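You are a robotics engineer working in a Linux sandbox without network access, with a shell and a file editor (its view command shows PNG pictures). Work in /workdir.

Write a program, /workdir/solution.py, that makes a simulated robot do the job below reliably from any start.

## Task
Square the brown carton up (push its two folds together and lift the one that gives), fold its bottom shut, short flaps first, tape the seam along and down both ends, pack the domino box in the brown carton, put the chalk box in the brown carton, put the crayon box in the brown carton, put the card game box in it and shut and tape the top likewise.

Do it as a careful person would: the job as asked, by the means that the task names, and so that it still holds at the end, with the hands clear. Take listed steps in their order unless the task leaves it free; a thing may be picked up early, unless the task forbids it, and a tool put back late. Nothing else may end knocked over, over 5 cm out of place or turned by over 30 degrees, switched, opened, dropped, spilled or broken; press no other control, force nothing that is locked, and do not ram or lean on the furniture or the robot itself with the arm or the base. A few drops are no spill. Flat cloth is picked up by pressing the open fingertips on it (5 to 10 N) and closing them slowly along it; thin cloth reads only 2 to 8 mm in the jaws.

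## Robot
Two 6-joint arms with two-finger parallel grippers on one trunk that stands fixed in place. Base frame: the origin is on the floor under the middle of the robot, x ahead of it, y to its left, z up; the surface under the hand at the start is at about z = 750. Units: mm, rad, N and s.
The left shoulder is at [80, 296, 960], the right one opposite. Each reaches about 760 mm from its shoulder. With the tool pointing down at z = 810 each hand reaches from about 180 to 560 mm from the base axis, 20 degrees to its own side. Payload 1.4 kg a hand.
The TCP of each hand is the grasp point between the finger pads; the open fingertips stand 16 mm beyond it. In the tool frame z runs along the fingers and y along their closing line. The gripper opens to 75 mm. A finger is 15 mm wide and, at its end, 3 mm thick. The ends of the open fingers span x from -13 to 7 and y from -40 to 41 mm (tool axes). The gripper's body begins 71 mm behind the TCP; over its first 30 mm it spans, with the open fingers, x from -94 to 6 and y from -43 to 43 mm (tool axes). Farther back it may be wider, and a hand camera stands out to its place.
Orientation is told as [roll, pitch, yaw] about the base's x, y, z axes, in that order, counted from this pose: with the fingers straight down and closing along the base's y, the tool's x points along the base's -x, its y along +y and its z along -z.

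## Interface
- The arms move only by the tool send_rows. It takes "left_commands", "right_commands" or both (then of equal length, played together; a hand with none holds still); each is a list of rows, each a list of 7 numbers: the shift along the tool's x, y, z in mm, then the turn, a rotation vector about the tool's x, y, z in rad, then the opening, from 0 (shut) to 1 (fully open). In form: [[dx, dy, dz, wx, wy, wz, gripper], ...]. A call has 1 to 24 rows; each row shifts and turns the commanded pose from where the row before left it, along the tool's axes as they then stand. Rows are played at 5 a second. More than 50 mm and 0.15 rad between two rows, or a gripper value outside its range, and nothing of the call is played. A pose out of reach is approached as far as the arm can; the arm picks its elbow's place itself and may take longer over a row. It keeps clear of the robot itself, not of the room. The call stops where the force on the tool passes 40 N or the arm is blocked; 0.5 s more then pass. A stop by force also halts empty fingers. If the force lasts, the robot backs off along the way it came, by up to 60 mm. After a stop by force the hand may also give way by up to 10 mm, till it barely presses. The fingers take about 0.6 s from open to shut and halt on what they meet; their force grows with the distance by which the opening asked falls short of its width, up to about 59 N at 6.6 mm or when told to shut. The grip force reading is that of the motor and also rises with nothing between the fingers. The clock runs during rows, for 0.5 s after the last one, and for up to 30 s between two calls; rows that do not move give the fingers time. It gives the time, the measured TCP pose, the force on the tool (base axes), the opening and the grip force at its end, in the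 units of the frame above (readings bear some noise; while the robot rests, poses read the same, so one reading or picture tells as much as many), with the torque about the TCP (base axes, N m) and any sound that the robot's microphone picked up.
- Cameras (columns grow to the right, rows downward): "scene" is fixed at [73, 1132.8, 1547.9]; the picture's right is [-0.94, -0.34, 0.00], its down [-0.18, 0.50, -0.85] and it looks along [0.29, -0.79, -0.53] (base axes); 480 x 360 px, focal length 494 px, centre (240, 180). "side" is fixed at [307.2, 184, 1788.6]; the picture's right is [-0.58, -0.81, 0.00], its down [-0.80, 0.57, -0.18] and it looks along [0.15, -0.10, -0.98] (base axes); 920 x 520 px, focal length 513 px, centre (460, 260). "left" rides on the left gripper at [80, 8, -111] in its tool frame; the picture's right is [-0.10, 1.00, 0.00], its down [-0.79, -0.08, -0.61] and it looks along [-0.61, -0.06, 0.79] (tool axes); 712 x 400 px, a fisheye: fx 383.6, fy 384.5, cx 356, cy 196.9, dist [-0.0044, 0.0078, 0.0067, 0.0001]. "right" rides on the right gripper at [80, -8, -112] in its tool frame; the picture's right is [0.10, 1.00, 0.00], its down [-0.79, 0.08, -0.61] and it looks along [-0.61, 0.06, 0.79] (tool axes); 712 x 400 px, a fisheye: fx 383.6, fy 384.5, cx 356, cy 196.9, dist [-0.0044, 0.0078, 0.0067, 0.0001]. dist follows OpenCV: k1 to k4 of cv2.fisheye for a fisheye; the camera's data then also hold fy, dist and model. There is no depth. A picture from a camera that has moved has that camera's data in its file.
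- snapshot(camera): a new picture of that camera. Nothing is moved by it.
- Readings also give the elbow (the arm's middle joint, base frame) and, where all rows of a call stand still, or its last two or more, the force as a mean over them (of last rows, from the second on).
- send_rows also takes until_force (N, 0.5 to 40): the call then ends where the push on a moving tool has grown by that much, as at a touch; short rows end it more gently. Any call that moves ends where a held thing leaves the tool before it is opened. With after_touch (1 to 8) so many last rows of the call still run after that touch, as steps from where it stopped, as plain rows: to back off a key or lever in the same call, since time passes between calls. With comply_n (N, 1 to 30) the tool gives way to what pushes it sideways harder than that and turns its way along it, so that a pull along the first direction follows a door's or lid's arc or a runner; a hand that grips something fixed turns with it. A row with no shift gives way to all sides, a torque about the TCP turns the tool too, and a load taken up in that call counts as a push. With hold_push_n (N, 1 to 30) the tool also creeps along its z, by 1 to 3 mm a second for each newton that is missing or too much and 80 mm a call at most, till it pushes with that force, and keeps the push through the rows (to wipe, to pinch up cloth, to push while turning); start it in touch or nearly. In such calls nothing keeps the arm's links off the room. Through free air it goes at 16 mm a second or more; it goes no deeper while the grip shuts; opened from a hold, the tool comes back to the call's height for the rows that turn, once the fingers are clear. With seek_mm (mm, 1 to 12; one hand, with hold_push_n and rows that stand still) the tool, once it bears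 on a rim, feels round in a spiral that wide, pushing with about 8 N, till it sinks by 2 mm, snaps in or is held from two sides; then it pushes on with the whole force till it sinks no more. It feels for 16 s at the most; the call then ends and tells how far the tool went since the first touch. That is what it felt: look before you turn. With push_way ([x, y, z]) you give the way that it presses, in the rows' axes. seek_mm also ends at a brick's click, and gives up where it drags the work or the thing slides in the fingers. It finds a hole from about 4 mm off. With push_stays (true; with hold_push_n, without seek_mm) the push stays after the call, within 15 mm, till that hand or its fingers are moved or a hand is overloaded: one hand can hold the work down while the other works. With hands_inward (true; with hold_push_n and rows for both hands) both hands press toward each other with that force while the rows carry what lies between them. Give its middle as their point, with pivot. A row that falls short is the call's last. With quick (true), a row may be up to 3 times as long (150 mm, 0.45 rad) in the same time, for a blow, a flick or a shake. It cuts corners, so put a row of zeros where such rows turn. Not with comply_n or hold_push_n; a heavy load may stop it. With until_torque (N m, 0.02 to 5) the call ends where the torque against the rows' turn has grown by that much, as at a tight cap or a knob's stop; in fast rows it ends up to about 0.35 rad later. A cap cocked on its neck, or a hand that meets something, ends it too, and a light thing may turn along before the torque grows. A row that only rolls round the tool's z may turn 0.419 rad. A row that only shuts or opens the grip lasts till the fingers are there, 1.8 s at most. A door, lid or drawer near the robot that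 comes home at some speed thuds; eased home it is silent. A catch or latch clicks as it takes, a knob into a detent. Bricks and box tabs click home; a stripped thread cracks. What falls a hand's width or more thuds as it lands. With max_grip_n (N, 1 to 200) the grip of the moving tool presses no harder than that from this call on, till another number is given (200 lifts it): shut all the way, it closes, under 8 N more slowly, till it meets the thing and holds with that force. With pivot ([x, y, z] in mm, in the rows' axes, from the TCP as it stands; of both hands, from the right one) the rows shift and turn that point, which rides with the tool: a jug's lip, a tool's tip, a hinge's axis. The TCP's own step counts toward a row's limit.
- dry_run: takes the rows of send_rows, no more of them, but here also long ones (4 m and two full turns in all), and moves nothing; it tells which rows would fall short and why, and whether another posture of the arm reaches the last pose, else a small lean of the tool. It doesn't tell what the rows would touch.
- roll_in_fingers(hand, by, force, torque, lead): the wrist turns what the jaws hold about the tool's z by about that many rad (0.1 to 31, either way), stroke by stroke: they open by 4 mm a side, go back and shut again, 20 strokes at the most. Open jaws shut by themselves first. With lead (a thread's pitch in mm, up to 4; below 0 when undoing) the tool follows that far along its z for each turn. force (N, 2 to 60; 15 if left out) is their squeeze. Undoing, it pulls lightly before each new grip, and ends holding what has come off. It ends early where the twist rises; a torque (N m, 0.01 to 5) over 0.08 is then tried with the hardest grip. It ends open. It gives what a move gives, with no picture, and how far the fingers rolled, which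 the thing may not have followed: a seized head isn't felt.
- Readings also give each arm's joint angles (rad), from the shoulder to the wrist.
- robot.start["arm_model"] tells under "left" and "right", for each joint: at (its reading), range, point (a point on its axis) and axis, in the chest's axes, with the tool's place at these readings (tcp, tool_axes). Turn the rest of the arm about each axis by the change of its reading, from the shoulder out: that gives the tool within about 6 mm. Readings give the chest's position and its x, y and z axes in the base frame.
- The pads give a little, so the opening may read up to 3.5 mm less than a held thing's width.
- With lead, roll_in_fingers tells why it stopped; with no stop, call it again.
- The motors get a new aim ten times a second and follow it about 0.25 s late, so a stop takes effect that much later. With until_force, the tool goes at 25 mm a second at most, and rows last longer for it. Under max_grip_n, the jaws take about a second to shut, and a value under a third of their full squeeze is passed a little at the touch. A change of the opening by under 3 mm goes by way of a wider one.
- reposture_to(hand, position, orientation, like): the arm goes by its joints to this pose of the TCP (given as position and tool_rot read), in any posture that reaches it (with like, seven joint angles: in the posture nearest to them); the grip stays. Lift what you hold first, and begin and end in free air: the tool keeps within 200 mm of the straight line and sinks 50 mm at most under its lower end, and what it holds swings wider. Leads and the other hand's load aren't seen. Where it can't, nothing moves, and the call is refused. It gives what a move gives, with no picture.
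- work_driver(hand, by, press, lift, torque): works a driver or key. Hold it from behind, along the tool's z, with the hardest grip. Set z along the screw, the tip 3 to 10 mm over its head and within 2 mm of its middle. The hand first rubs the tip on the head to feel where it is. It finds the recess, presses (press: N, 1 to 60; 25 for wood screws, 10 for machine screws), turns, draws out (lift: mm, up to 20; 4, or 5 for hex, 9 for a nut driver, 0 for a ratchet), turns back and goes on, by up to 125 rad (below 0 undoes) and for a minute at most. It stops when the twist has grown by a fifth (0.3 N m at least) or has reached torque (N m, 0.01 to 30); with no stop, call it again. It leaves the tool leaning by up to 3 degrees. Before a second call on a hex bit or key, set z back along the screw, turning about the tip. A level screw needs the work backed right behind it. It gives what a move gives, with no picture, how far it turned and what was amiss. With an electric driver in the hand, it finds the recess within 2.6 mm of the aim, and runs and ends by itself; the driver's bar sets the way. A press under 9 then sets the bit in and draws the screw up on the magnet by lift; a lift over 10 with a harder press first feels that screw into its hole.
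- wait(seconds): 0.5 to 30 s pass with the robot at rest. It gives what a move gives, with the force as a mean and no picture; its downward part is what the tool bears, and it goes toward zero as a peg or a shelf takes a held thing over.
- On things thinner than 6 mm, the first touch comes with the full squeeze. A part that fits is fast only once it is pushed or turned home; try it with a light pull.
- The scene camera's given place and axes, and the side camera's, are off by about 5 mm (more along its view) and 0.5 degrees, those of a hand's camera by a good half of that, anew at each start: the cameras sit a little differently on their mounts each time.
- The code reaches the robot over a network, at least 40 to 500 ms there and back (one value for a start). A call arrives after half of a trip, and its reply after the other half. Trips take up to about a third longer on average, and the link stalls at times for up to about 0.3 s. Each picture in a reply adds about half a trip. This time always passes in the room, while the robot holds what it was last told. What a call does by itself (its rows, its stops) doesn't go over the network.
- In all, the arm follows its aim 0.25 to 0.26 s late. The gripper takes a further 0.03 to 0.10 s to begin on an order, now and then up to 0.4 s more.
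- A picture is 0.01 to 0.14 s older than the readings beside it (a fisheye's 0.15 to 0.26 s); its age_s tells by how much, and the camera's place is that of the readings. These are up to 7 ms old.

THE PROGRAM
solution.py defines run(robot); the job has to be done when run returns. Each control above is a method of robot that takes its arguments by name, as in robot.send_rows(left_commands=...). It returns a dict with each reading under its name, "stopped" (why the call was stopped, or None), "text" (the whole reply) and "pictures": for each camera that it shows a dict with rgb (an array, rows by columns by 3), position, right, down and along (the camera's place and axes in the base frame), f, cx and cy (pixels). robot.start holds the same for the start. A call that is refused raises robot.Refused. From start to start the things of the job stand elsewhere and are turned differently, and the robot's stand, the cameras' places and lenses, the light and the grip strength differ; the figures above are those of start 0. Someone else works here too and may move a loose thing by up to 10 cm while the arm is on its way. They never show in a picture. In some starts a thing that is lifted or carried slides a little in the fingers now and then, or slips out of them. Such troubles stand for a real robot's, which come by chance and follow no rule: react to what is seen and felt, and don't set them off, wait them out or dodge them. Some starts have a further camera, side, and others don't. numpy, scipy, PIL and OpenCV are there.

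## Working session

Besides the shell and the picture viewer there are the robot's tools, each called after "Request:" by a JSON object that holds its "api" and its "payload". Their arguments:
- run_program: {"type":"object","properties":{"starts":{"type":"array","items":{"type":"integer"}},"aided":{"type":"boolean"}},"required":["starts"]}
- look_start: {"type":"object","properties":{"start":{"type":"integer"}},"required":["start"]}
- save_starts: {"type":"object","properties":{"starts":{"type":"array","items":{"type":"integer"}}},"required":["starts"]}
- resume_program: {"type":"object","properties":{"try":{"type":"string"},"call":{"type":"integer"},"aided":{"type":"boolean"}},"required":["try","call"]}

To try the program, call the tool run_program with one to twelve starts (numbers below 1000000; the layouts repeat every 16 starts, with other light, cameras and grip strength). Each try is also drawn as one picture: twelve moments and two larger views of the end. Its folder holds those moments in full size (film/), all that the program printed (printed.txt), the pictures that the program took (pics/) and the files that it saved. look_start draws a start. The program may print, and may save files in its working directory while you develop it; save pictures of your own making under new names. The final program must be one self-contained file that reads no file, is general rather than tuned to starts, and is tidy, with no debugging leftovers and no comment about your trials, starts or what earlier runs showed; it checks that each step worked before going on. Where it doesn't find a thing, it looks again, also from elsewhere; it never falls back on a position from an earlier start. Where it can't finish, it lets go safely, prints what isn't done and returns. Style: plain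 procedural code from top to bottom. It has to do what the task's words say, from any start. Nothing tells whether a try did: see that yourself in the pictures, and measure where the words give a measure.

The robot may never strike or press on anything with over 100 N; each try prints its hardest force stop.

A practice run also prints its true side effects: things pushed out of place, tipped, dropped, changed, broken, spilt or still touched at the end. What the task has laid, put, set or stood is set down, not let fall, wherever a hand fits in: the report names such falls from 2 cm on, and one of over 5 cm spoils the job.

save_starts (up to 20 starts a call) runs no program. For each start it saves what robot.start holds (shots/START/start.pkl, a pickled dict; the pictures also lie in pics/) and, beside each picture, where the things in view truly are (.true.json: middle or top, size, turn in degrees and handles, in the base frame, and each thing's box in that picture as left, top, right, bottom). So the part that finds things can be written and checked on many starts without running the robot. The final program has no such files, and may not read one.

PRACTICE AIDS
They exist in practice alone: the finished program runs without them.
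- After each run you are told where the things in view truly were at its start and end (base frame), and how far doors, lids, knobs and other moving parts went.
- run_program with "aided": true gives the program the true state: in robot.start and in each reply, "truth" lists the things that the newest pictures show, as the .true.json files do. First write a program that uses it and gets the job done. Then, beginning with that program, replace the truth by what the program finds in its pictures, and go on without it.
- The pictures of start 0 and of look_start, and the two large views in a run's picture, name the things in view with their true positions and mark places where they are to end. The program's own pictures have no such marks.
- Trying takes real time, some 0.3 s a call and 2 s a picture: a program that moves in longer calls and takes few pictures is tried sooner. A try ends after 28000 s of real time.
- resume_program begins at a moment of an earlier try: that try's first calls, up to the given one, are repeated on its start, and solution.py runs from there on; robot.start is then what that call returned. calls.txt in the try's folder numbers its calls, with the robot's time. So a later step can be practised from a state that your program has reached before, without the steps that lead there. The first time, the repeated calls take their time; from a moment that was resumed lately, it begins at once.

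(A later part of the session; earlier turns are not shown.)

View /workdir/v/side0.png

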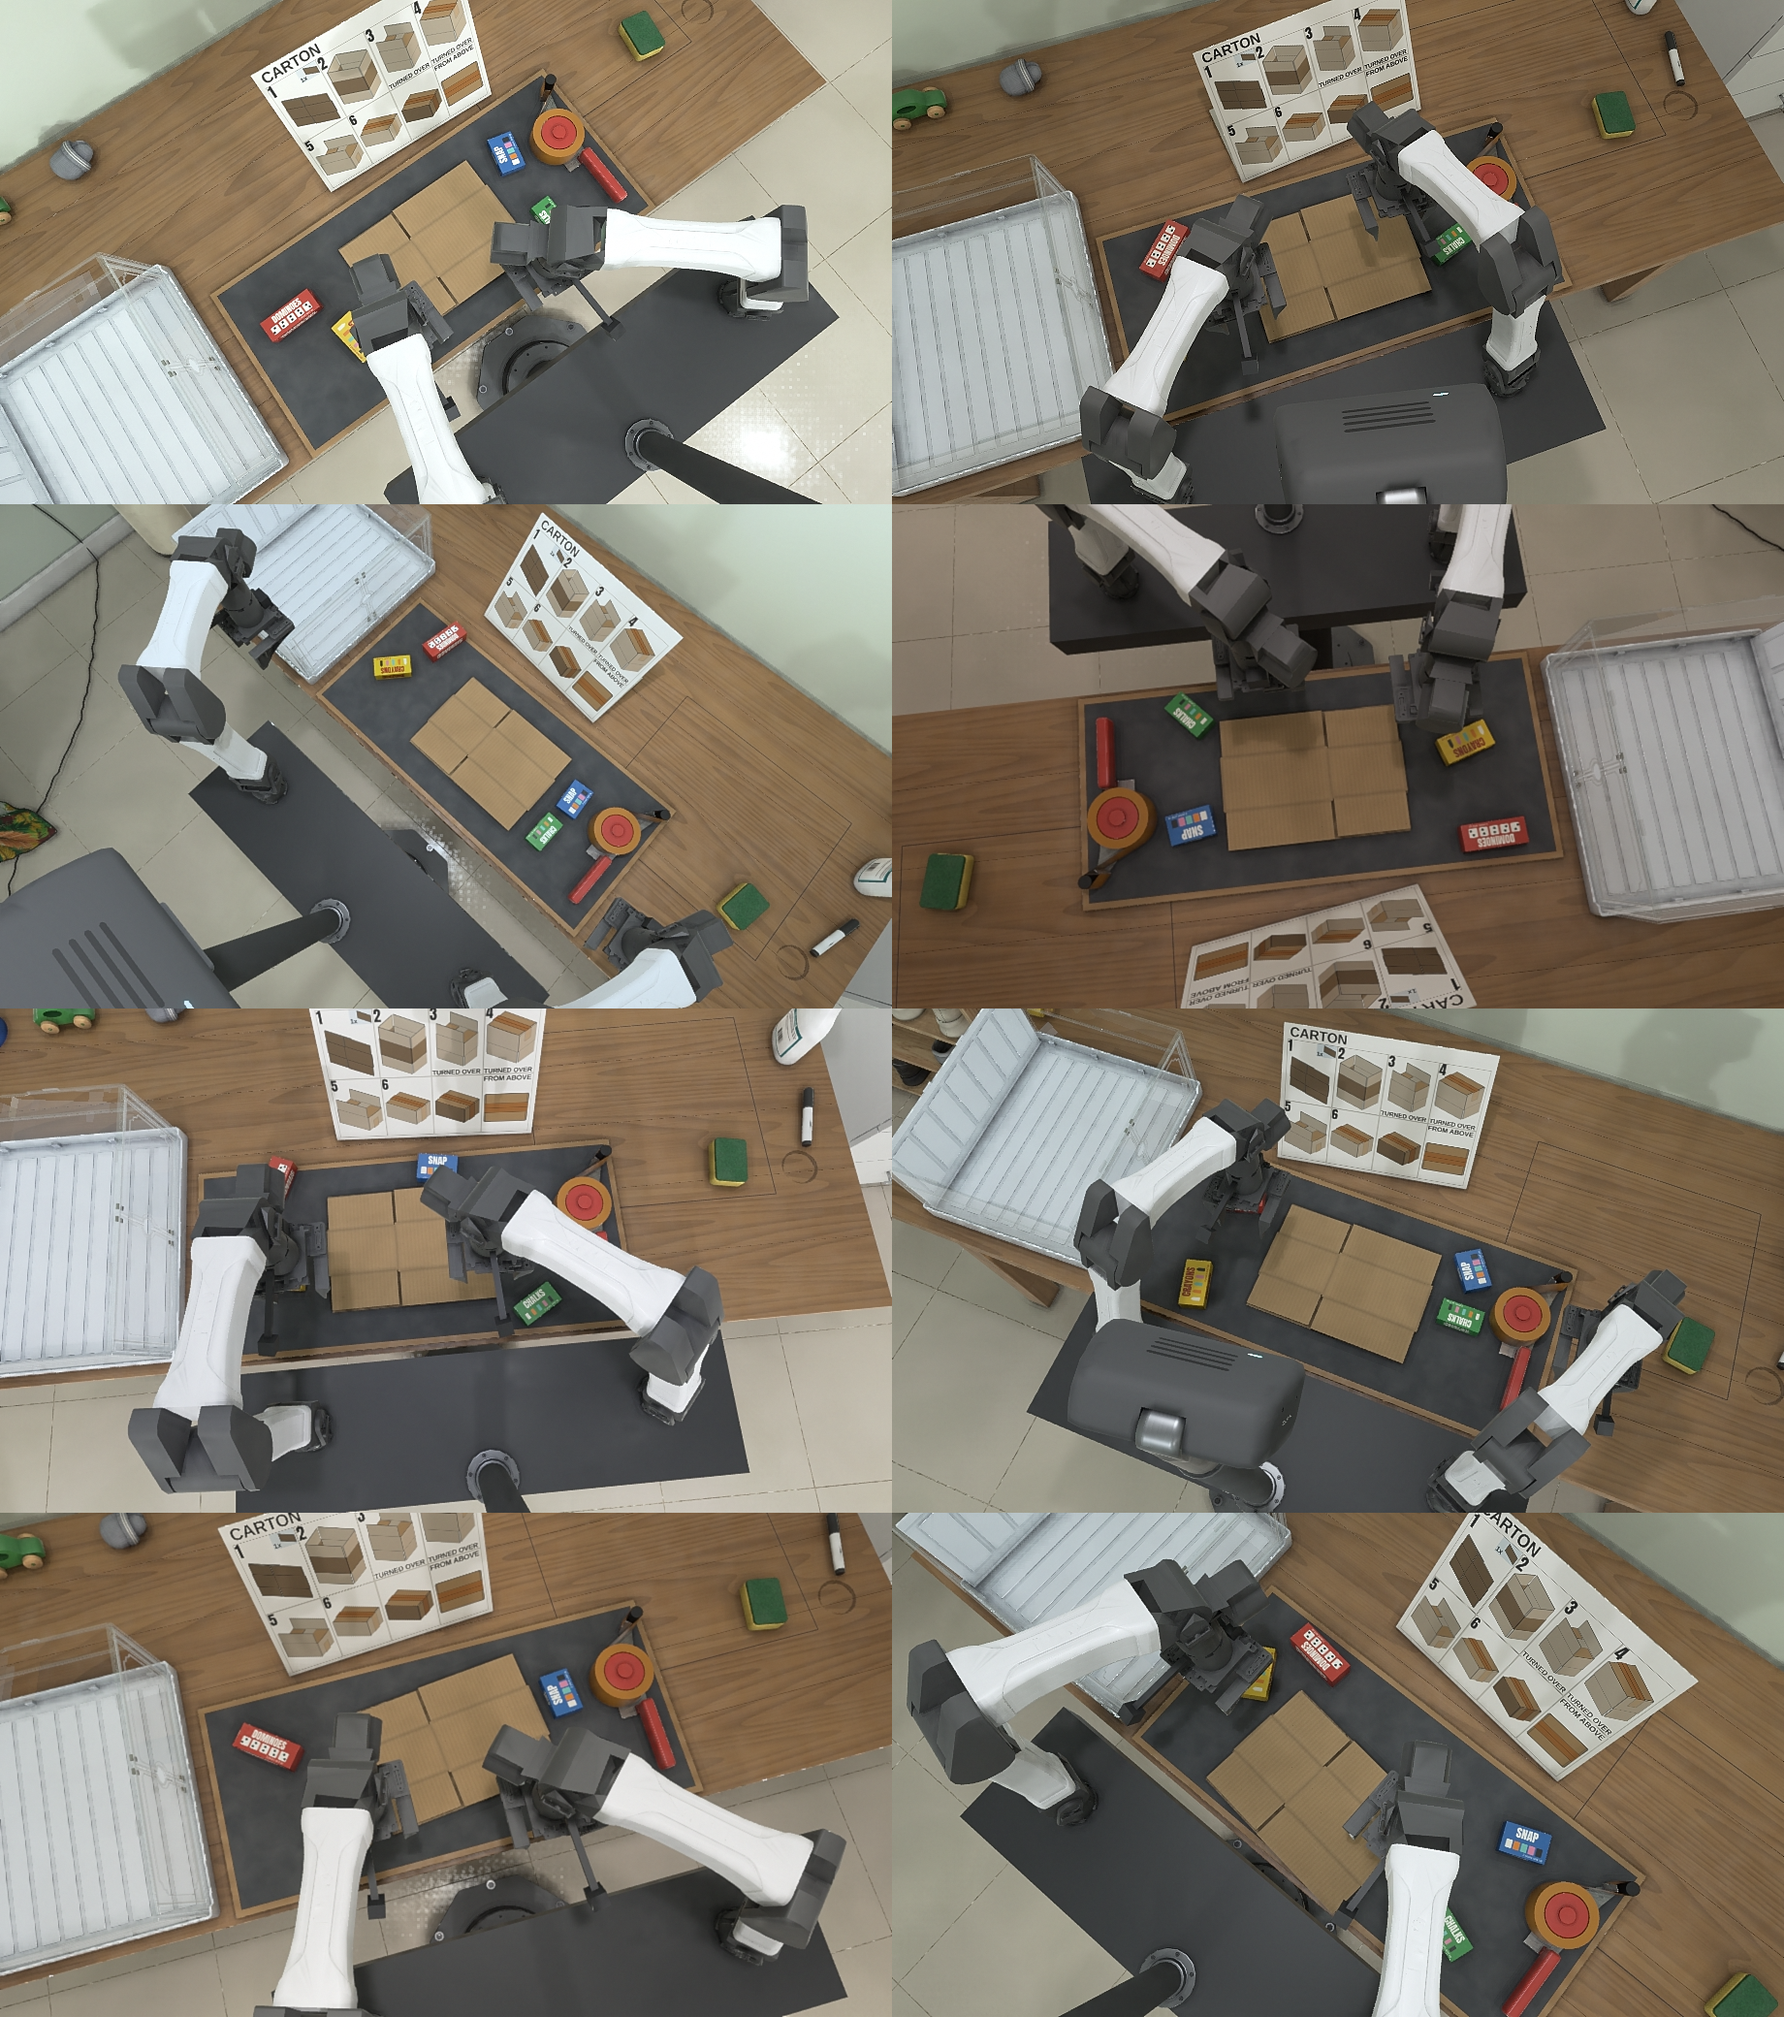

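View /workdir/v/scene.png

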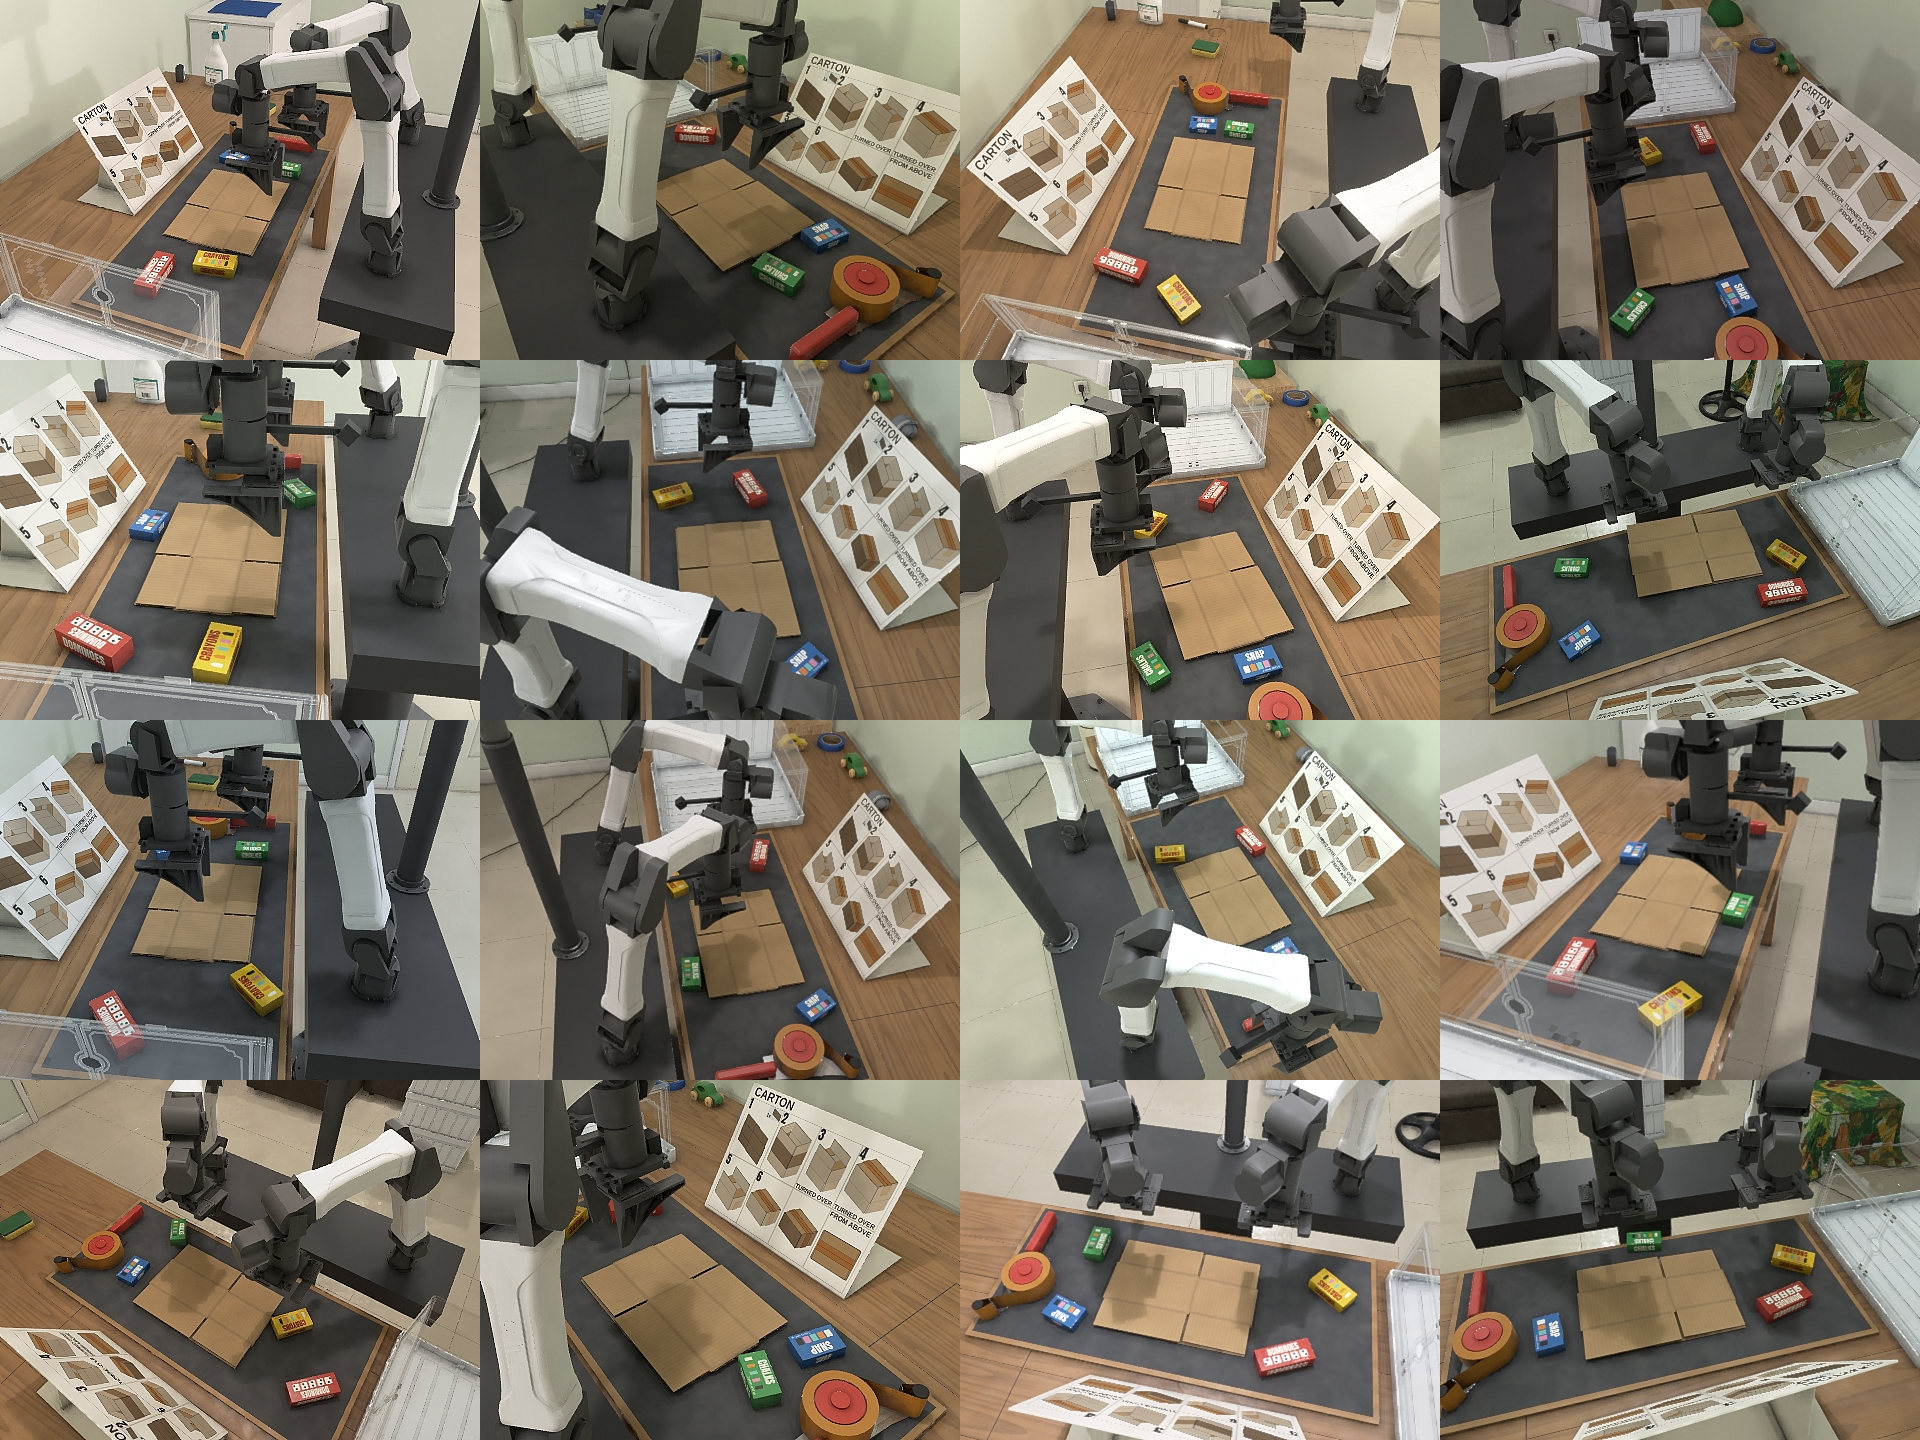

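```bash
cd /workdir; cat > solution.py <<'E'
import numpy as np, os, time, json
from scipy.spatial.transform import Rotation as Rot
R0=np.diag([-1.,1,-1])
def rpy(r,p,y): return Rot.from_euler('xyz',[r,p,y]).as_matrix()@R0
def run(robot):
    print(os.getcwd(), os.listdir('.'))
    print([m for m in dir(robot) if not m.startswith('_')])
    s=robot.start
    print(list(s.keys()))
    cmd={h:[np.array(s[h+'_position']),rpy(*s[h+'_tool_rot'])] for h in ('left','right')}
    def go(h,p,R,g=1.0,**kw):
        p0,Ra=cmd[h]; p=np.array(p,float)
        w=Rot.from_matrix(Ra.T@R).as_rotvec()
        n=int(max(1,np.ceil(np.linalg.norm(p-p0)/30),np.ceil(np.linalg.norm(w)/0.12)))
        rows=[];Rc=Ra
        for i in range(n):
            rows.append([*map(float,Rc.T@(p-p0)/n),*map(float,w/n),g]); Rc=Rc@Rot.from_rotvec(w/n).as_matrix()
        t=time.time()
        r=robot.send_rows(**{h+'_commands':rows},**kw)
        cmd[h]=[p,R]
        print('---',h,p,'real',time.time()-t,list(r.get('pictures',{}).keys()))
        print(r['text'])
        return r
    r=go('right',[400,-260,950],rpy(0,0,0))
    print(list(r.keys()))
    t=time.time(); r=robot.snapshot(camera='right'); print(time.time()-t, r['text']); print(r.get('truth'))
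    go('right',[520,-200,880],rpy(0,0,0))
    robot.snapshot(camera='right')
    go('right',[560,-130,860],rpy(0,0,-0.9))
    robot.snapshot(camera='right')
    go('right',[560,-400,860],rpy(0,0,0.9))
    robot.snapshot(camera='right')
    r=robot.snapshot(camera='side');print(r.get('truth'))
    robot.snapshot(camera='scene')
    print(robot.dry_run(right_commands=[[0,0,-100,0,0,0,1],[-300,0,0,0,0,0,1]])['text'])
    print(robot.wait(seconds=1)['text'])
E
```

```text
(no output)
```

Request:
{"api": "run_program", "payload": {"starts": [0], "aided": true}}

```text
start 0: the program ran to its end; ended at 9 s after 12 calls; force stops 0; side effects: none; picture: runs/002_start0/film.png
truly, at the start (base frame, mm): brown carton middle [480.0, 166.0, 761.0], turned -90.0 degrees; domino box middle [538.0, 413.0, 777.0], turned -88.0 degrees; brown carton inside top [435.0, 166.0, 832.0], turned -90.0 degrees; chalk box middle [390.0, -139.0, 774.0], turned 2.0 degrees; crayon box middle [426.0, 330.0, 773.0], turned -171.0 degrees; card game box middle [562.0, -149.0, 771.0], turned -14.0 degrees; brown carton left bottom flap middle [398.0, 196.0, 767.0], turned to 0.0 degrees (shut 90.0, open 0.0); brown carton front bottom flap middle [394.0, 166.0, 761.0], turned to 0.0 degrees (shut 90.0, open 0.0); brown carton back bottom flap middle [394.0, 26.0, 770.0], turned to 0.0 degrees (shut 90.0, open 0.0); brown carton left wall middle [480.0, 196.0, 767.0], turned to 2.0 degrees (shut 90.0, open 0.0); brown carton back wall middle [480.0, 26.0, 770.0], turned to 178.0 degrees (shut 90.0, open 0.0); black work board middle [480.0, 96.0, 754.0], turned -90.0 degrees; brown carton left top flap middle [563.0, 196.0, 767.0], turned to 0.0 degrees (shut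 90.0, open 0.0); brown carton front top flap middle [566.0, 166.0, 761.0], turned to 0.0 degrees (shut 90.0, open 0.0); brown carton back top flap middle [567.0, 26.0, 770.0], turned to 0.0 degrees (shut 90.0, open 0.0); base tier left door middle [436.0, 587.0, 871.0], turned to 0.0 degrees (shut 0.0, open 150.0)
truly, at the end (base frame, mm): brown carton middle [480.0, 166.0, 761.0], turned -90.0 degrees; domino box middle [538.0, 413.0, 777.0], turned -88.0 degrees; brown carton inside top [435.0, 166.0, 832.0], turned -90.0 degrees; chalk box middle [390.0, -139.0, 774.0], turned 2.0 degrees; crayon box middle [426.0, 330.0, 773.0], turned -171.0 degrees; card game box middle [562.0, -149.0, 771.0], turned -14.0 degrees; red tape gun middle [489.0, -263.0, 788.0], turned 0.0 degrees; brown carton left bottom flap middle [398.0, 196.0, 767.0], turned to 0.0 degrees (shut 90.0, open 0.0); brown carton right top flap middle [563.0, -4.0, 763.0], turned to -0.0 degrees (shut 90.0, open 0.0); brown carton right wall middle [480.0, -4.0, 763.0], turned to 2.0 degrees (shut 90.0, open 0.0); brown carton front bottom flap middle [394.0, 166.0, 761.0], turned to 0.0 degrees (shut 90.0, open 0.0); brown carton back top flap middle [567.0, 26.0, 770.0], turned to 0.0 degrees (shut 90.0, open 0.0); brown carton back wall middle [480.0, 26.0, 770.0], turned to 178.0 degrees (shut 90.0, open 0.0); brown carton right bottom flap middle [398.0, -4.0, 763.0], turned to -0.0 degrees (shut 90.0, open 0.0); brown carton left wall middle [480.0, 196.0, 767.0], turned to 2.0 degrees (shut 90.0, open 0.0); brown carton back bottom flap middle [394.0, 26.0, 770.0], turned to 0.0 degrees (shut 90.0, open 0.0)
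truly, parts that move: brown carton left bottom flap turns from 90 (shut) to 0 (open) degrees: 0 at the start, 0 to 0 on the way, 0 at the end; brown carton front bottom flap turns from 90 (shut) to 0 (open) degrees: 0 at the start, 0 to 0 on the way, 0 at the end; brown carton back bottom flap turns from 90 (shut) to 0 (open) degrees: 0 at the start, 0 to 0 on the way, 0 at the end; brown carton left wall turns from 90 (shut) to 0 (open) degrees: 2 at the start, 2 to 2 on the way, 2 at the end; brown carton back wall turns from 90 (shut) to 0 (open) degrees: 178 at the start, 178 to 178 on the way, 178 at the end; brown carton left top flap turns from 90 (shut) to 0 (open) degrees: 0 at the start, 0 to 0 on the way, 0 at the end; brown carton front top flap turns from 90 (shut) to 0 (open) degrees: 0 at the start, 0 to 0 on the way, 0 at the end; brown carton back top flap turns from 90 (shut) to 0 (open) degrees: 0 at the start, 0 to 0 on the way, 0 at the end
': 'turns', 'axis': [0.0, -1.0, 0.03], 'pivot': [527.0, -4.0, 763.0], 'now': -0.0, 'shut_open': [90.0, 0.0]}, {'name': 'brown carton right wall', 'centre': [480.0, -4.0, 763.0], 'moves': 'turns', 'axis': [-1.0, 0.0, 0.0], 'pivot': [480.0, 66.0, 762.0], 'now': 2.0, 'shut_open': [90.0, 0.0]}, {'name': 'brown carton front bottom flap', 'centre': [394.0, 166.0, 761.0], 'handles': [[366.0, 198.0, 761.0]], 'moves': 'turns', 'axis': [0.0, 1.0, 0.0], 'pivot': [429.0, 166.0, 761.0], 'now': 0.0, 'shut_open': [90.0, 0.0]}, {'name': 'brown carton back top flap', 'centre': [567.0, 26.0, 770.0], 'handles': [[594.0, 26.0, 770.0]], 'moves': 'turns', 'axis': [0.0, 1.0, 0.0], 'pivot': [531.0, 26.0, 770.0], 'now': 0.0, 'shut_open': [90.0, 0.0]}, {'name': 'brown carton back wall', 'centre': [480.0, 26.0, 770.0], 'moves': 'turns', 'axis':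 [-1.0, 0.0, 0.0], 'pivot': [480.0, -74.0, 768.0], 'now': 178.0, 'shut_open': [90.0, 0.0]}, {'name': 'brown carton right bottom flap', 'centre': [398.0, -4.0, 763.0], 'handles': [[371.0, 18.0, 762.0]], 'moves': 'turns', 'axis': [0.0, 1.0, -0.03], 'pivot': [434.0, -4.0, 763.0], 'now': -0.0, 'shut_open': [90.0, 0.0]}, {'name': 'brown carton left wall', 'centre': [480.0, 196.0, 767.0], 'moves': 'turns', 'axis': [-1.0, 0.0, 0.0], 'pivot': [480.0, 126.0, 768.0], 'now': 2.0, 'shut_open': [90.0, 0.0]}, {'name': 'brown carton back bottom flap', 'centre': [394.0, 26.0, 770.0], 'handles': [[367.0, -6.0, 770.0]], 'moves': 'turns', 'axis': [0.0, -1.0, 0.0], 'pivot': [430.0, 26.0, 770.0], 'now': 0.0, 'shut_open': [90.0, 0.0]}]
right hand would fall short: row 1, 2 (row 1: joint 4 at its end (1 is at the shoulder); short by 91.0 mm and 0.0 rad; no clear posture reaches the last pose from here)
clock: 9.4
left_position: [319.2, 233.2, 970.9]
left_tool_rot: [0.004, 0.0, 0.0]
left_wrist_force: [0.2, -0.6, 1.4]
left_mean force: [-0.13, 0.17, -0.2]
left_moment: [0.03, 0.0, -0.01]
left_gripper_width: 75.0
left_finger_force: 0.1
left_joint angles: [0.218, 0.147, 0.0, 1.703, 1.292, 1.574, 0.218]
left_elbow: [117.5, 288.0, 1218.7]
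right_position: [531.8, -194.8, 879.4]
right_tool_rot: [0.021, -0.072, -0.087]
right_wrist_force: [-0.9, 0.3, -1.0]
right_mean force: [-1.19, -0.37, -0.58]
right_moment: [0.03, -0.11, 0.01]
right_gripper_width: 74.9
right_finger_force: 0.0
right_joint angles: [0.194, 1.159, 0.0, 0.428, 1.482, 1.571, 0.281]
right_elbow: [317.1, -249.8, 1065.4]
chest position: [0.1, 0.0, 960.0]
chest axes: [[1.0, 0.0, 0.0], [0.0, 1.0, 0.0], [0.0, 0.0, 1.0]]
```

```bash
cd /workdir; ls -R runs | head -60; cat runs/002_start0/calls.txt; grep -v "^\[{'name" runs/002_start0/printed.txt | grep -v "^left_\|^chest" | cut -c1-600
```

```text
runs:
002_start0

runs/002_start0:
calls.txt
film
film.png
pics
printed.txt
solution.py

runs/002_start0/film:
00_0s.png
01_0s.png
02_6s.png
03_6s.png
04_6s.png
05_6s.png
06_8s.png
07_8s.png
08_8s.png
09_8s.png
10_9s.png
11_9s.png

runs/002_start0/pics:
000_left.json
000_left.png
000_right.json
000_right.png
000_scene.json
000_scene.png
000_side.json
000_side.png
002_right.json
002_right.png
004_right.json
004_right.png
007_right.json
007_right.png
009_right.json
009_right.png
010_side.json
010_side.png
011_scene.json
011_scene.png
1 2.6 s send_rows
2 2.7 s snapshot
3 4.6 s send_rows
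4 4.8 s snapshot
5 6.0 s send_rows
6 6.1 s snapshot
7 7.0 s send_rows
8 7.2 s snapshot
9 7.4 s snapshot
10 7.6 s snapshot
11 7.8 s dry_run
12 9.4 s wait
/workdir/runs/002_start0 ['.link', 'solution.py', 'printed.txt', 'pics']
['Refused', 'start']
['stopped', 'text', 'clock', 'left_position', 'left_tool_rot', 'left_wrist_force', 'left_moment', 'left_gripper_width', 'left_finger_force', 'left_joint angles', 'left_elbow', 'right_position', 'right_tool_rot', 'right_wrist_force', 'right_moment', 'right_gripper_width', 'right_finger_force', 'right_joint angles', 'right_elbow', 'chest position', 'chest axes', 'truth', 'pictures', 'arm_model']
--- right [ 400. -260.  950.] real 4.374091148376465 []
clock: 2.6
right_position: [399.9, -259.0, 950.2]
right_tool_rot: [-0.002, 0.0, 0.0]
right_wrist_force: [-2.7, 0.0, -0.8]
right_moment: [0.02, -0.01, 0.0]
right_gripper_width: 74.9
right_finger_force: 0.0
right_joint angles: [0.108, 0.447, 0.0, 1.395, 1.3, 1.573, 0.106]
right_elbow: [193.6, -289.9, 1195.9]
right joints allow a turn about the tool's z of: [1.92, -2.269]
['stopped', 'text', 'clock', 'left_position', 'left_tool_rot', 'left_wrist_force', 'left_moment', 'left_gripper_width', 'left_finger_force', 'left_joint angles', 'left_elbow', 'right_position', 'right_tool_rot', 'right_wrist_force', 'right_moment', 'right_gripper_width', 'right_finger_force', 'right_joint angles', 'right_elbow', "right joints allow a turn about the tool's z of", 'chest position', 'chest axes', 'truth', 'pictures']
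2.7439193725585938 taken
--- right [ 520. -200.  880.] real 2.9943902492523193 []
clock: 4.6
right_position: [516.9, -201.6, 882.9]
right_tool_rot: [0.002, -0.024, 0.003]
right_wrist_force: [-3.0, -0.9, 0.1]
right_moment: [0.0, -0.02, -0.02]
right_gripper_width: 74.9
right_finger_force: 0.0
right_joint angles: [0.195, 1.115, 0.0, 0.504, 1.497, 1.573, 0.192]
right_elbow: [310.2, -248.3, 1074.8]
right hand out of reach, approached as far as the arm can: row 6 (row 6: joint 4 at its end (1 is at the shoulder); short by 10.0 mm and 0.0 rad)
right joints allow a turn about the tool's z of: [1.92, -2.269]
--- right [ 560. -130.  860.] real 2.0126283168792725 []
clock: 6.0
right_position: [531.6, -192.6, 879.7]
right_tool_rot: [0.023, -0.07, -0.108]
right_wrist_force: [-3.0, -1.1, -0.6]
right_moment: [0.03, -0.12, -0.02]
right_gripper_width: 74.9
right_finger_force: 0.1
right_joint angles: [0.197, 1.159, 0.0, 0.428, 1.484, 1.569, 0.304]
right_elbow: [312.8, -249.9, 1066.2]
right hand out of reach, approached as far as the arm can: row 2 (row 2: joint 4 at its end (1 is at the shoulder); short by 11.0 mm and 0.105 rad)
right joints allow a turn about the tool's z of: [1.745, -2.443]
--- right [ 560. -400.  860.] real 1.3503718376159668 []
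clock: 7.0
right_position: [531.7, -194.9, 879.3]
right_tool_rot: [0.021, -0.07, -0.087]
right_wrist_force: [-2.0, -0.4, -1.3]
right_moment: [-0.03, -0.11, -0.02]
right_gripper_width: 74.9
right_finger_force: 0.1
right_joint angles: [0.194, 1.159, 0.0, 0.428, 1.482, 1.569, 0.281]
right_elbow: [317.1, -249.8, 1065.4]
right hand out of reach, approached as far as the arm can: row 1 (row 1: joint 4 at its end (1 is at the shoulder); short by 13.0 mm and 0.087 rad)
right joints allow a turn about the tool's z of: [1.745, -2.443]
right hand would fall short: row 1, 2 (row 1: joint 4 at its end (1 is at the shoulder); short by 91.0 mm and 0.0 rad; no clear posture reaches the last pose from here)
clock: 9.4
right_position: [531.8, -194.8, 879.4]
right_tool_rot: [0.021, -0.072, -0.087]
right_wrist_force: [-0.9, 0.3, -1.0]
right_mean force: [-1.19, -0.37, -0.58]
right_moment: [0.03, -0.11, 0.01]
right_gripper_width: 74.9
right_finger_force: 0.0
right_joint angles: [0.194, 1.159, 0.0, 0.428, 1.482, 1.571, 0.281]
right_elbow: [317.1, -249.8, 1065.4]
```

```bash
cd /workdir; python3 - <<'E'
import pickle, numpy as np
from scipy.spatial.transform import Rotation as Rot
for s in (0,2,7):
  d=pickle.load(open(f'shots/{s}/start.pkl','rb'))
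  for h in ('left','right'):
    m=d['arm_model'][h]
    # unwind to zero configuration
    P=[np.array(p) for p in m['point']]; A=[np.array(a) for a in m['axis']]
    tcp=np.array(m['tcp']); T=np.array(m['tool_axes']).T
    zero=[0,0,0,0,0,np.pi/2,0]
    for i in range(7):
        if i==2: continue
        R=Rot.from_rotvec(A[i]/np.linalg.norm(A[i])*(zero[i]-m['at'][i])).as_matrix()
        for j in range(i+1,7):
            P[j]=P[i]+R@(P[j]-P[i]); A[j]=R@A[j]
        tcp=P[i]+R@(tcp-P[i]); T=R@T
    print(s,h,[np.round(p,1).tolist() for p in P],[np.round(a,2).tolist() for a in A],tcp.round(1),T.round(3).tolist())
E
```

```text
0 left [[60.0, 300.0, -40.9], [80.0, 299.9, 0.0], [80.0, 299.9, 0.0], [80.0, 300.0, 264.0], [20.1, 300.0, 509.0], [-19.4, 300.0, 583.0], [20.0, 300.0, 618.3]] [[0.0, 0.0, -1.0], [0.0, 1.0, 0.0], [0.0, 0.0, 0.0], [0.0, 1.0, 0.0], [0.0, 1.0, 0.0], [-1.0, 0.0, 0.0], [-0.0, 0.0, -1.0]] [ 64.1 300.  749.3] [[1.0, 0.0, 0.0], [-0.0, 1.0, -0.0], [-0.0, 0.0, 1.0]]
0 right [[60.0, -300.0, -40.9], [80.0, -300.0, 0.0], [80.0, -300.0, 0.0], [80.1, -300.0, 264.0], [20.1, -300.0, 509.0], [-19.4, -300.0, 583.0], [20.2, -300.0, 618.3]] [[0.0, 0.0, 1.0], [-0.0, 1.0, 0.0], [0.0, 0.0, 0.0], [-0.0, 1.0, 0.0], [-0.0, 1.0, -0.0], [1.0, 0.0, -0.0], [0.0, -0.0, 1.0]] [  64.1 -300.   749.3] [[1.0, 0.0, 0.0], [-0.0, 1.0, -0.0], [-0.0, 0.0, 1.0]]
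2 left [[60.0, 300.0, -40.9], [80.0, 300.0, 0.0], [80.0, 300.0, 0.0], [80.1, 300.0, 264.0], [20.0, 300.0, 509.0], [-19.5, 300.0, 583.0], [20.0, 300.0, 618.3]] [[0.0, 0.0, -1.0], [0.0, 1.0, 0.0], [0.0, 0.0, 0.0], [0.0, 1.0, 0.0], [0.0, 1.0, 0.0], [-1.0, 0.0, 0.0], [-0.0, 0.0, -1.0]] [ 64.  300.1 749.3] [[1.0, -0.0, 0.0], [-0.0, 1.0, -0.0], [-0.0, 0.0, 1.0]]
2 right [[60.0, -300.0, -40.9], [80.0, -300.0, 0.0], [80.0, -300.0, 0.0], [80.0, -300.0, 264.0], [20.0, -300.0, 509.0], [-19.5, -300.0, 583.0], [20.0, -300.0, 618.3]] [[0.0, 0.0, 1.0], [0.0, 1.0, 0.0], [0.0, 0.0, 0.0], [0.0, 1.0, -0.0], [0.0, 1.0, -0.0], [1.0, -0.0, -0.0], [-0.0, -0.0, 1.0]] [  64.  -300.   749.3] [[1.0, 0.0, -0.0], [-0.0, 1.0, -0.0], [0.0, 0.0, 1.0]]
7 left [[60.0, 300.0, -40.9], [80.1, 299.9, 0.0], [80.1, 299.9, 0.0], [80.0, 299.9, 264.0], [20.1, 300.0, 509.0], [-19.4, 300.0, 583.0], [20.1, 300.0, 618.3]] [[0.0, 0.0, -1.0], [0.0, 1.0, 0.0], [0.0, 0.0, 0.0], [0.0, 1.0, -0.0], [0.0, 1.0, -0.0], [-1.0, 0.0, 0.0], [-0.0, 0.0, -1.0]] [ 64.1 300.  749.3] [[1.0, 0.0, 0.0], [-0.0, 1.0, -0.0], [-0.0, 0.0, 1.0]]
7 right [[60.0, -300.0, -40.9], [80.0, -300.0, 0.0], [80.0, -300.0, 0.0], [80.0, -300.0, 264.0], [20.0, -300.0, 509.1], [-19.5, -300.0, 583.2], [20.0, -300.0, 618.4]] [[0.0, 0.0, 1.0], [-0.0, 1.0, 0.0], [0.0, 0.0, 0.0], [-0.0, 1.0, -0.0], [-0.0, 1.0, -0.0], [1.0, 0.0, -0.0], [0.0, -0.0, 1.0]] [  64.  -300.   749.4] [[1.0, 0.0, 0.0], [-0.0, 1.0, -0.0], [-0.0, 0.0, 1.0]]
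```

```bash
mkdir -p /workdir/dev; cd /workdir/dev; cat > kin.py <<'E'
import numpy as np
from scipy.spatial.transform import Rotation as Rot
from math import sin, cos, atan2, acos, asin, hypot, pi, radians, degrees
R0=np.diag([-1.,1,-1])
def rpy(r,p,y): return Rot.from_euler('xyz',[r,p,y]).as_matrix()@R0
def Rx(a): return np.array([[1,0,0],[0,cos(a),-sin(a)],[0,sin(a),cos(a)]])
def Ry(a): return np.array([[cos(a),0,sin(a)],[0,1,0],[-sin(a),0,cos(a)]])
def Rz(a): return np.array([[cos(a),-sin(a),0],[sin(a),cos(a),0],[0,0,1]])
def V(*a): return np.array(a,float)
def unit(v): v=np.asarray(v,float); return v/np.linalg.norm(v)
def frame(z,x=None,y=None):
    z=unit(z)
    if x is not None:
        x=unit(np.asarray(x,float)-z*np.dot(x,z)); y=np.cross(z,x)
    else:
        y=unit(np.asarray(y,float)-z*np.dot(y,z)); x=np.cross(y,z)
    return np.column_stack([x,y,z])
BASE={'left':V(60,300,960),'right':V(60,-300,960)}
LO=V(-2.58,-1.536,0.035,-1.536,-1.536,-2.059); HI=V(2.58,2.059,3.054,1.536,1.536,2.059)
L1=264.;L2=hypot(245,60);OFF=atan2(60,245)
def own(h,q):
    s=-1 if h=='left' else 1
    return V(s*q[0],q[1],q[3],q[4],s*(q[5]-pi/2),s*q[6])
def theirs(h,t):
    s=-1 if h=='left' else 1
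    return [s*t[0],t[1],0.0,t[2],t[3],s*t[4]+pi/2,s*t[5]]
def fk(h,t,pts=False):
    A=Rz(t[0]); s=BASE[h]+A@V(20,0,0)
    A2=A@Ry(t[1]); e=s+A2@V(0,0,264)
    A3=A2@Ry(t[2]); w=e+A3@V(-60,0,245)
    A4=A3@Ry(t[3]); u=w+A4@V(0,0,74)
    R=A4@Rx(t[4])@Rz(t[5]); p=u+R@V(44,0,166.3)
    if pts: return p,R,(s,e,w,u),(A,A2,A3,A4)
    return p,R
def wrap(a): return (a+pi)%(2*pi)-pi
def ik(h,p,R):
    """joint angles and margin to limits (rad); margin<0: unreachable"""
    u=p-R@V(44,0,166.3)-BASE[h]
    t0=atan2(u[1],u[0]); A=Rz(t0); M=A.T@R
    t4=-asin(np.clip(M[1,2],-1,1)); ph=atan2(M[0,2],M[2,2])
    N=(Ry(ph)@Rx(t4)).T@M; t5=atan2(N[1,0],N[0,0])
    r=hypot(u[0],u[1])-20-74*sin(ph); z=u[2]-74*cos(ph); d=hypot(r,z)
    c=(d*d-L1*L1-L2*L2)/(2*L1*L2)
    if abs(c)>1: return None,-1-(abs(c)-1)
    b=acos(c); t1=atan2(r,z)-atan2(L2*sin(b),L1+L2*cos(b)); t2=b+OFF
    t3=wrap(ph-t1-t2)
    t=V(t0,t1,t2,t3,t4,t5)
    return t,min((t-LO).min(),(HI-t).min(),b-0.15)
E
python3 - <<'E'
import sys; sys.path.insert(0,'/workdir/dev')
from kin import *
import pickle
d=pickle.load(open('/workdir/shots/0/start.pkl','rb'))
for h in BASE:
    t=own(h,d[h+'_joint angles']); p,R=fk(h,t); print(p,d[h+'_position'],np.abs(R-rpy(*d[h+'_tool_rot'])).max(), ik(h,p,R),t)
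# reach: radial range for tilt and z
for z in (770,830,860,900,930,1000,1050):
    s=''
    for tilt in (-15,0,10,20,30,45,60,75,90):
        ok=[r for r in range(50,800,5) if ik('right',V(60+r,-300,z),Ry(-radians(tilt))@R0)[1]>0.03]
        s+=f' {tilt}:{min(ok)}-{max(ok)}' if ok else f' {tilt}:none'
    print(z,s)
E
```

```text
[319.38183813 233.34048545 970.99753207] [319.2, 233.1, 970.9] 0.0019998048021698314 (array([-0.218     ,  0.147     ,  1.703     ,  1.292     , -0.00320367,
       -0.218     ]), np.float64(0.24400000000000022)) [-0.218       0.147       1.703       1.292      -0.00320367 -0.218     ]
[272.47203958  -4.60381541 970.59312942] [272.3, -4.7, 970.6] 0.0010415923695560663 (array([ 0.853     ,  0.471     ,  1.279     ,  1.393     , -0.00679633,
        0.852     ]), np.float64(0.14300000000000113)) [ 0.853       0.471       1.279       1.393      -0.00679633  0.852     ]
770  -15:50-425 0:55-485 10:95-525 20:140-570 30:190-610 45:255-670 60:310-715 75:460-745 90:585-750
830  -15:50-405 0:50-475 10:50-515 20:50-560 30:80-605 45:220-665 60:295-715 75:390-750 90:555-765
860  -15:50-385 0:50-470 10:50-510 20:50-555 30:65-595 45:135-660 60:280-715 75:335-750 90:525-770
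900  -15:50-355 0:50-450 10:50-495 20:50-540 30:50-585 45:120-650 60:185-710 75:325-750 90:475-770
930  -15:50-320 0:50-425 10:50-485 20:50-525 30:50-575 45:100-640 60:170-700 75:300-745 90:410-770
1000  -15:none 0:110-340 10:85-430 20:70-490 30:55-535 45:90-610 60:125-680 75:195-730 90:300-765
1050  -15:none 0:none 10:165-345 20:115-445 30:85-500 45:90-580 60:125-655 75:160-715 90:225-755
```

```bash
cd /workdir/dev; cat > lib.py <<'E'
from kin import *
import time, json, pickle
class Bot:
    def __init__(s,robot,cmd=None):
        s.r=robot; s.last=robot.start
        s.cmd={h:[np.array(s.last[h+'_position']),rpy(*s.last[h+'_tool_rot'])] for h in BASE}
        s.g={h:min(1,s.last[h+'_gripper_width']/75) for h in BASE}
        s.n=0; s.truth={}; s.log=[]
        s.take(robot.start,False)
    def take(s,r,count=True):
        if count: s.n+=1
        if 'left_position' in r: s.last=r
        for t in r.get('truth',[]) or []: s.truth[t['name']]=t
        s.log.append({k:v for k,v in r.items()})
        return r
    def pose(s,h): return np.array(s.last[h+'_position']),rpy(*s.last[h+'_tool_rot'])
    def show(s,tag,hs):
        r=s.last
        extra=[l for l in r['text'].split('\n') if not l.startswith(('left_','right_','chest','clock')) and 'joints allow' not in l]
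        print(f"[{s.n} t={r['clock']}] {tag}",' | '.join(f"{h[0]} p={r[h+'_position']} d={np.round(s.pose(h)[0]-s.cmd[h][0],1).tolist()} dr={np.round(np.degrees(Rot.from_matrix(s.pose(h)[1]@s.cmd[h][1].T).as_rotvec()),1).tolist()} F={r.get(h+'_mean force',r[h+'_wrist_force'])} w={r[h+'_gripper_width']}/{r[h+'_finger_force']}" for h in hs),r['stopped'] or '',extra or '',flush=True)
    def play(s,paths,step=30,ang=0.12,tag='',hold=0,**kw):
        """paths: {hand:[(p,R,g),...]} equal number of waypoints"""
        hs=list(paths); m=len(paths[hs[0]])
        seq={h:[] for h in hs}
        cur={h:(s.cmd[h][0],s.cmd[h][1],s.g[h]) for h in hs}
        for i in range(m):
            tg={}
            n=1
            for h in hs:
                w=paths[h][i]; p=np.array(w[0],float) if w[0] is not None else cur[h][0]; R=w[1] if len(w)>1 and w[1] is not None else cur[h][1]; g=w[2] if len(w)>2 and w[2] is not None else cur[h][2]
                rv=Rot.from_matrix(cur[h][1].T@R).as_rotvec(); tg[h]=(p,R,g,rv)
                n=max(n,int(np.ceil(np.linalg.norm(p-cur[h][0])/step-1e-6)),int(np.ceil(np.linalg.norm(rv)/ang-1e-6)))
            for h in hs:
                p,R,g,rv=tg[h]
                for k in range(1,n+1):
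                    seq[h].append((cur[h][0]+(p-cur[h][0])*k/n,cur[h][1]@Rot.from_rotvec(rv*k/n).as_matrix(),g))
                cur[h]=(p,R,g)
        for h in hs:
            seq[h]+=[seq[h][-1]]*hold
            mg=min(ik(h,p,R)[1] for p,R,g in seq[h])
            if mg<0.0: print('WARN unreachable',h,tag,round(mg,3))
        N=len(seq[hs[0]])
        for a in range(0,N,24):
            args={}
            for h in hs:
                rows=[]; p0,Ra=s.cmd[h]
                for p,R,g in seq[h][a:a+24]:
                    rows.append([*map(float,Ra.T@(p-p0)),*map(float,Rot.from_matrix(Ra.T@R).as_rotvec()),float(g)]); p0,Ra=p,R
                args[h+'_commands']=rows; s.cmd[h]=[p0,Ra]; s.g[h]=g
            r=s.take(s.r.send_rows(**args,**kw)); s.show(tag,hs)
            if r['stopped'] or 'out of reach' in r['text']:
                for h in hs: s.cmd[h]=list(s.pose(h))
                break
        return r
    def go(s,h,p=None,R=None,g=None,**kw): return s.play({h:[(p,R,g)]},**kw)
    def by(s,h,d,**kw): return s.go(h,s.cmd[h][0]+np.array(d,float),**kw)
    def grip(s,h,g,**kw): return s.go(h,None,None,g,tag='grip',**kw)
    def snap(s,c):
        r=s.take(s.r.snapshot(camera=c)); print(f'[{s.n}] snap',c); return r['pictures'][c]
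    def wait(s,t=0.5):
        r=s.take(s.r.wait(seconds=t)); s.show('wait',list(BASE)); return r
    def jgo(s,h,p,R,g=None,**kw):
        """joint-space interpolation"""
        t0,_=ik(h,*s.cmd[h]); t1,m=ik(h,np.array(p,float),R)
        if t1 is None: raise Exception('unreachable')
        n=int(max(2,np.abs(t1-t0).max()/0.08))
        return s.play({h:[(*fk(h,t0+(t1-t0)*k/n),g) for k in range(1,n+1)]},step=45,ang=0.145,**kw)
    def state(s):
        o=[]
        for n,t in s.truth.items():
            if n.startswith('brown carton') and 'now' in t: o.append(f"{n[13:].replace(' flap','')}={t['now']:.0f}")
        print('   ',sorted(o),s.truth.get('brown carton'))
    def save(s):
        pickle.dump({'cmd':s.cmd,'g':s.g,'log':s.log},open('log.pkl','wb'))
CAM={'left':V(80,8,-111),'right':V(80,-8,-112)}
E
cd /workdir; cat > solution.py <<'E'
import sys; sys.path.insert(0,'/workdir/dev')
from lib import *
def view(h,target,zdir,dist):
    best=None
    for a in np.radians(np.arange(0,360,10)):
        R=frame(zdir,x=V(cos(a),sin(a),0.001))
        d=R@unit(V(-0.36,0,0.93))
        p=np.array(target)-d*dist-R@CAM[h]
        m=ik(h,p,R)[1]
        if best is None or m>best[0]: best=(m,p,R)
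    return best
def run(robot):
    b=Bot(robot)
    h='right'
    b.go('left',[250,330,1000])
    for tg,z,dist in [((560,-375,790),(0.2,0,-1),215),((560,-375,790),(0,0,-1),240),((570,-380,790),(0.4,-0.6,-1),190),((570,-380,790),(0.4,0.6,-1),190),((400,-365,790),(0,0,-1),230)]:
        m,p,R=view(h,tg,z,dist); print(m,p,R)
        if m<0.02 or p[2]<850: p[2]=max(p[2],850)
        if ik(h,p,R)[1]<0.02: continue
        b.go(h,b.cmd[h][0]+V(0,0,30))
        b.jgo(h,p,R,hold=1); b.snap(h)
    b.jgo(h,[400,-60,950],frame((0.3,0.3,-1),x=(-1,0,0)))
    b.jgo('left',[380,130,1000],frame((0.3,-0.3,-1),x=(0,1,0)),hold=1); b.snap('left')
    b.grip(h,0.0); b.snap('left'); b.snap('right'); b.snap('scene'); b.snap('side')
    b.save()
E
```

```text
(no output)
```

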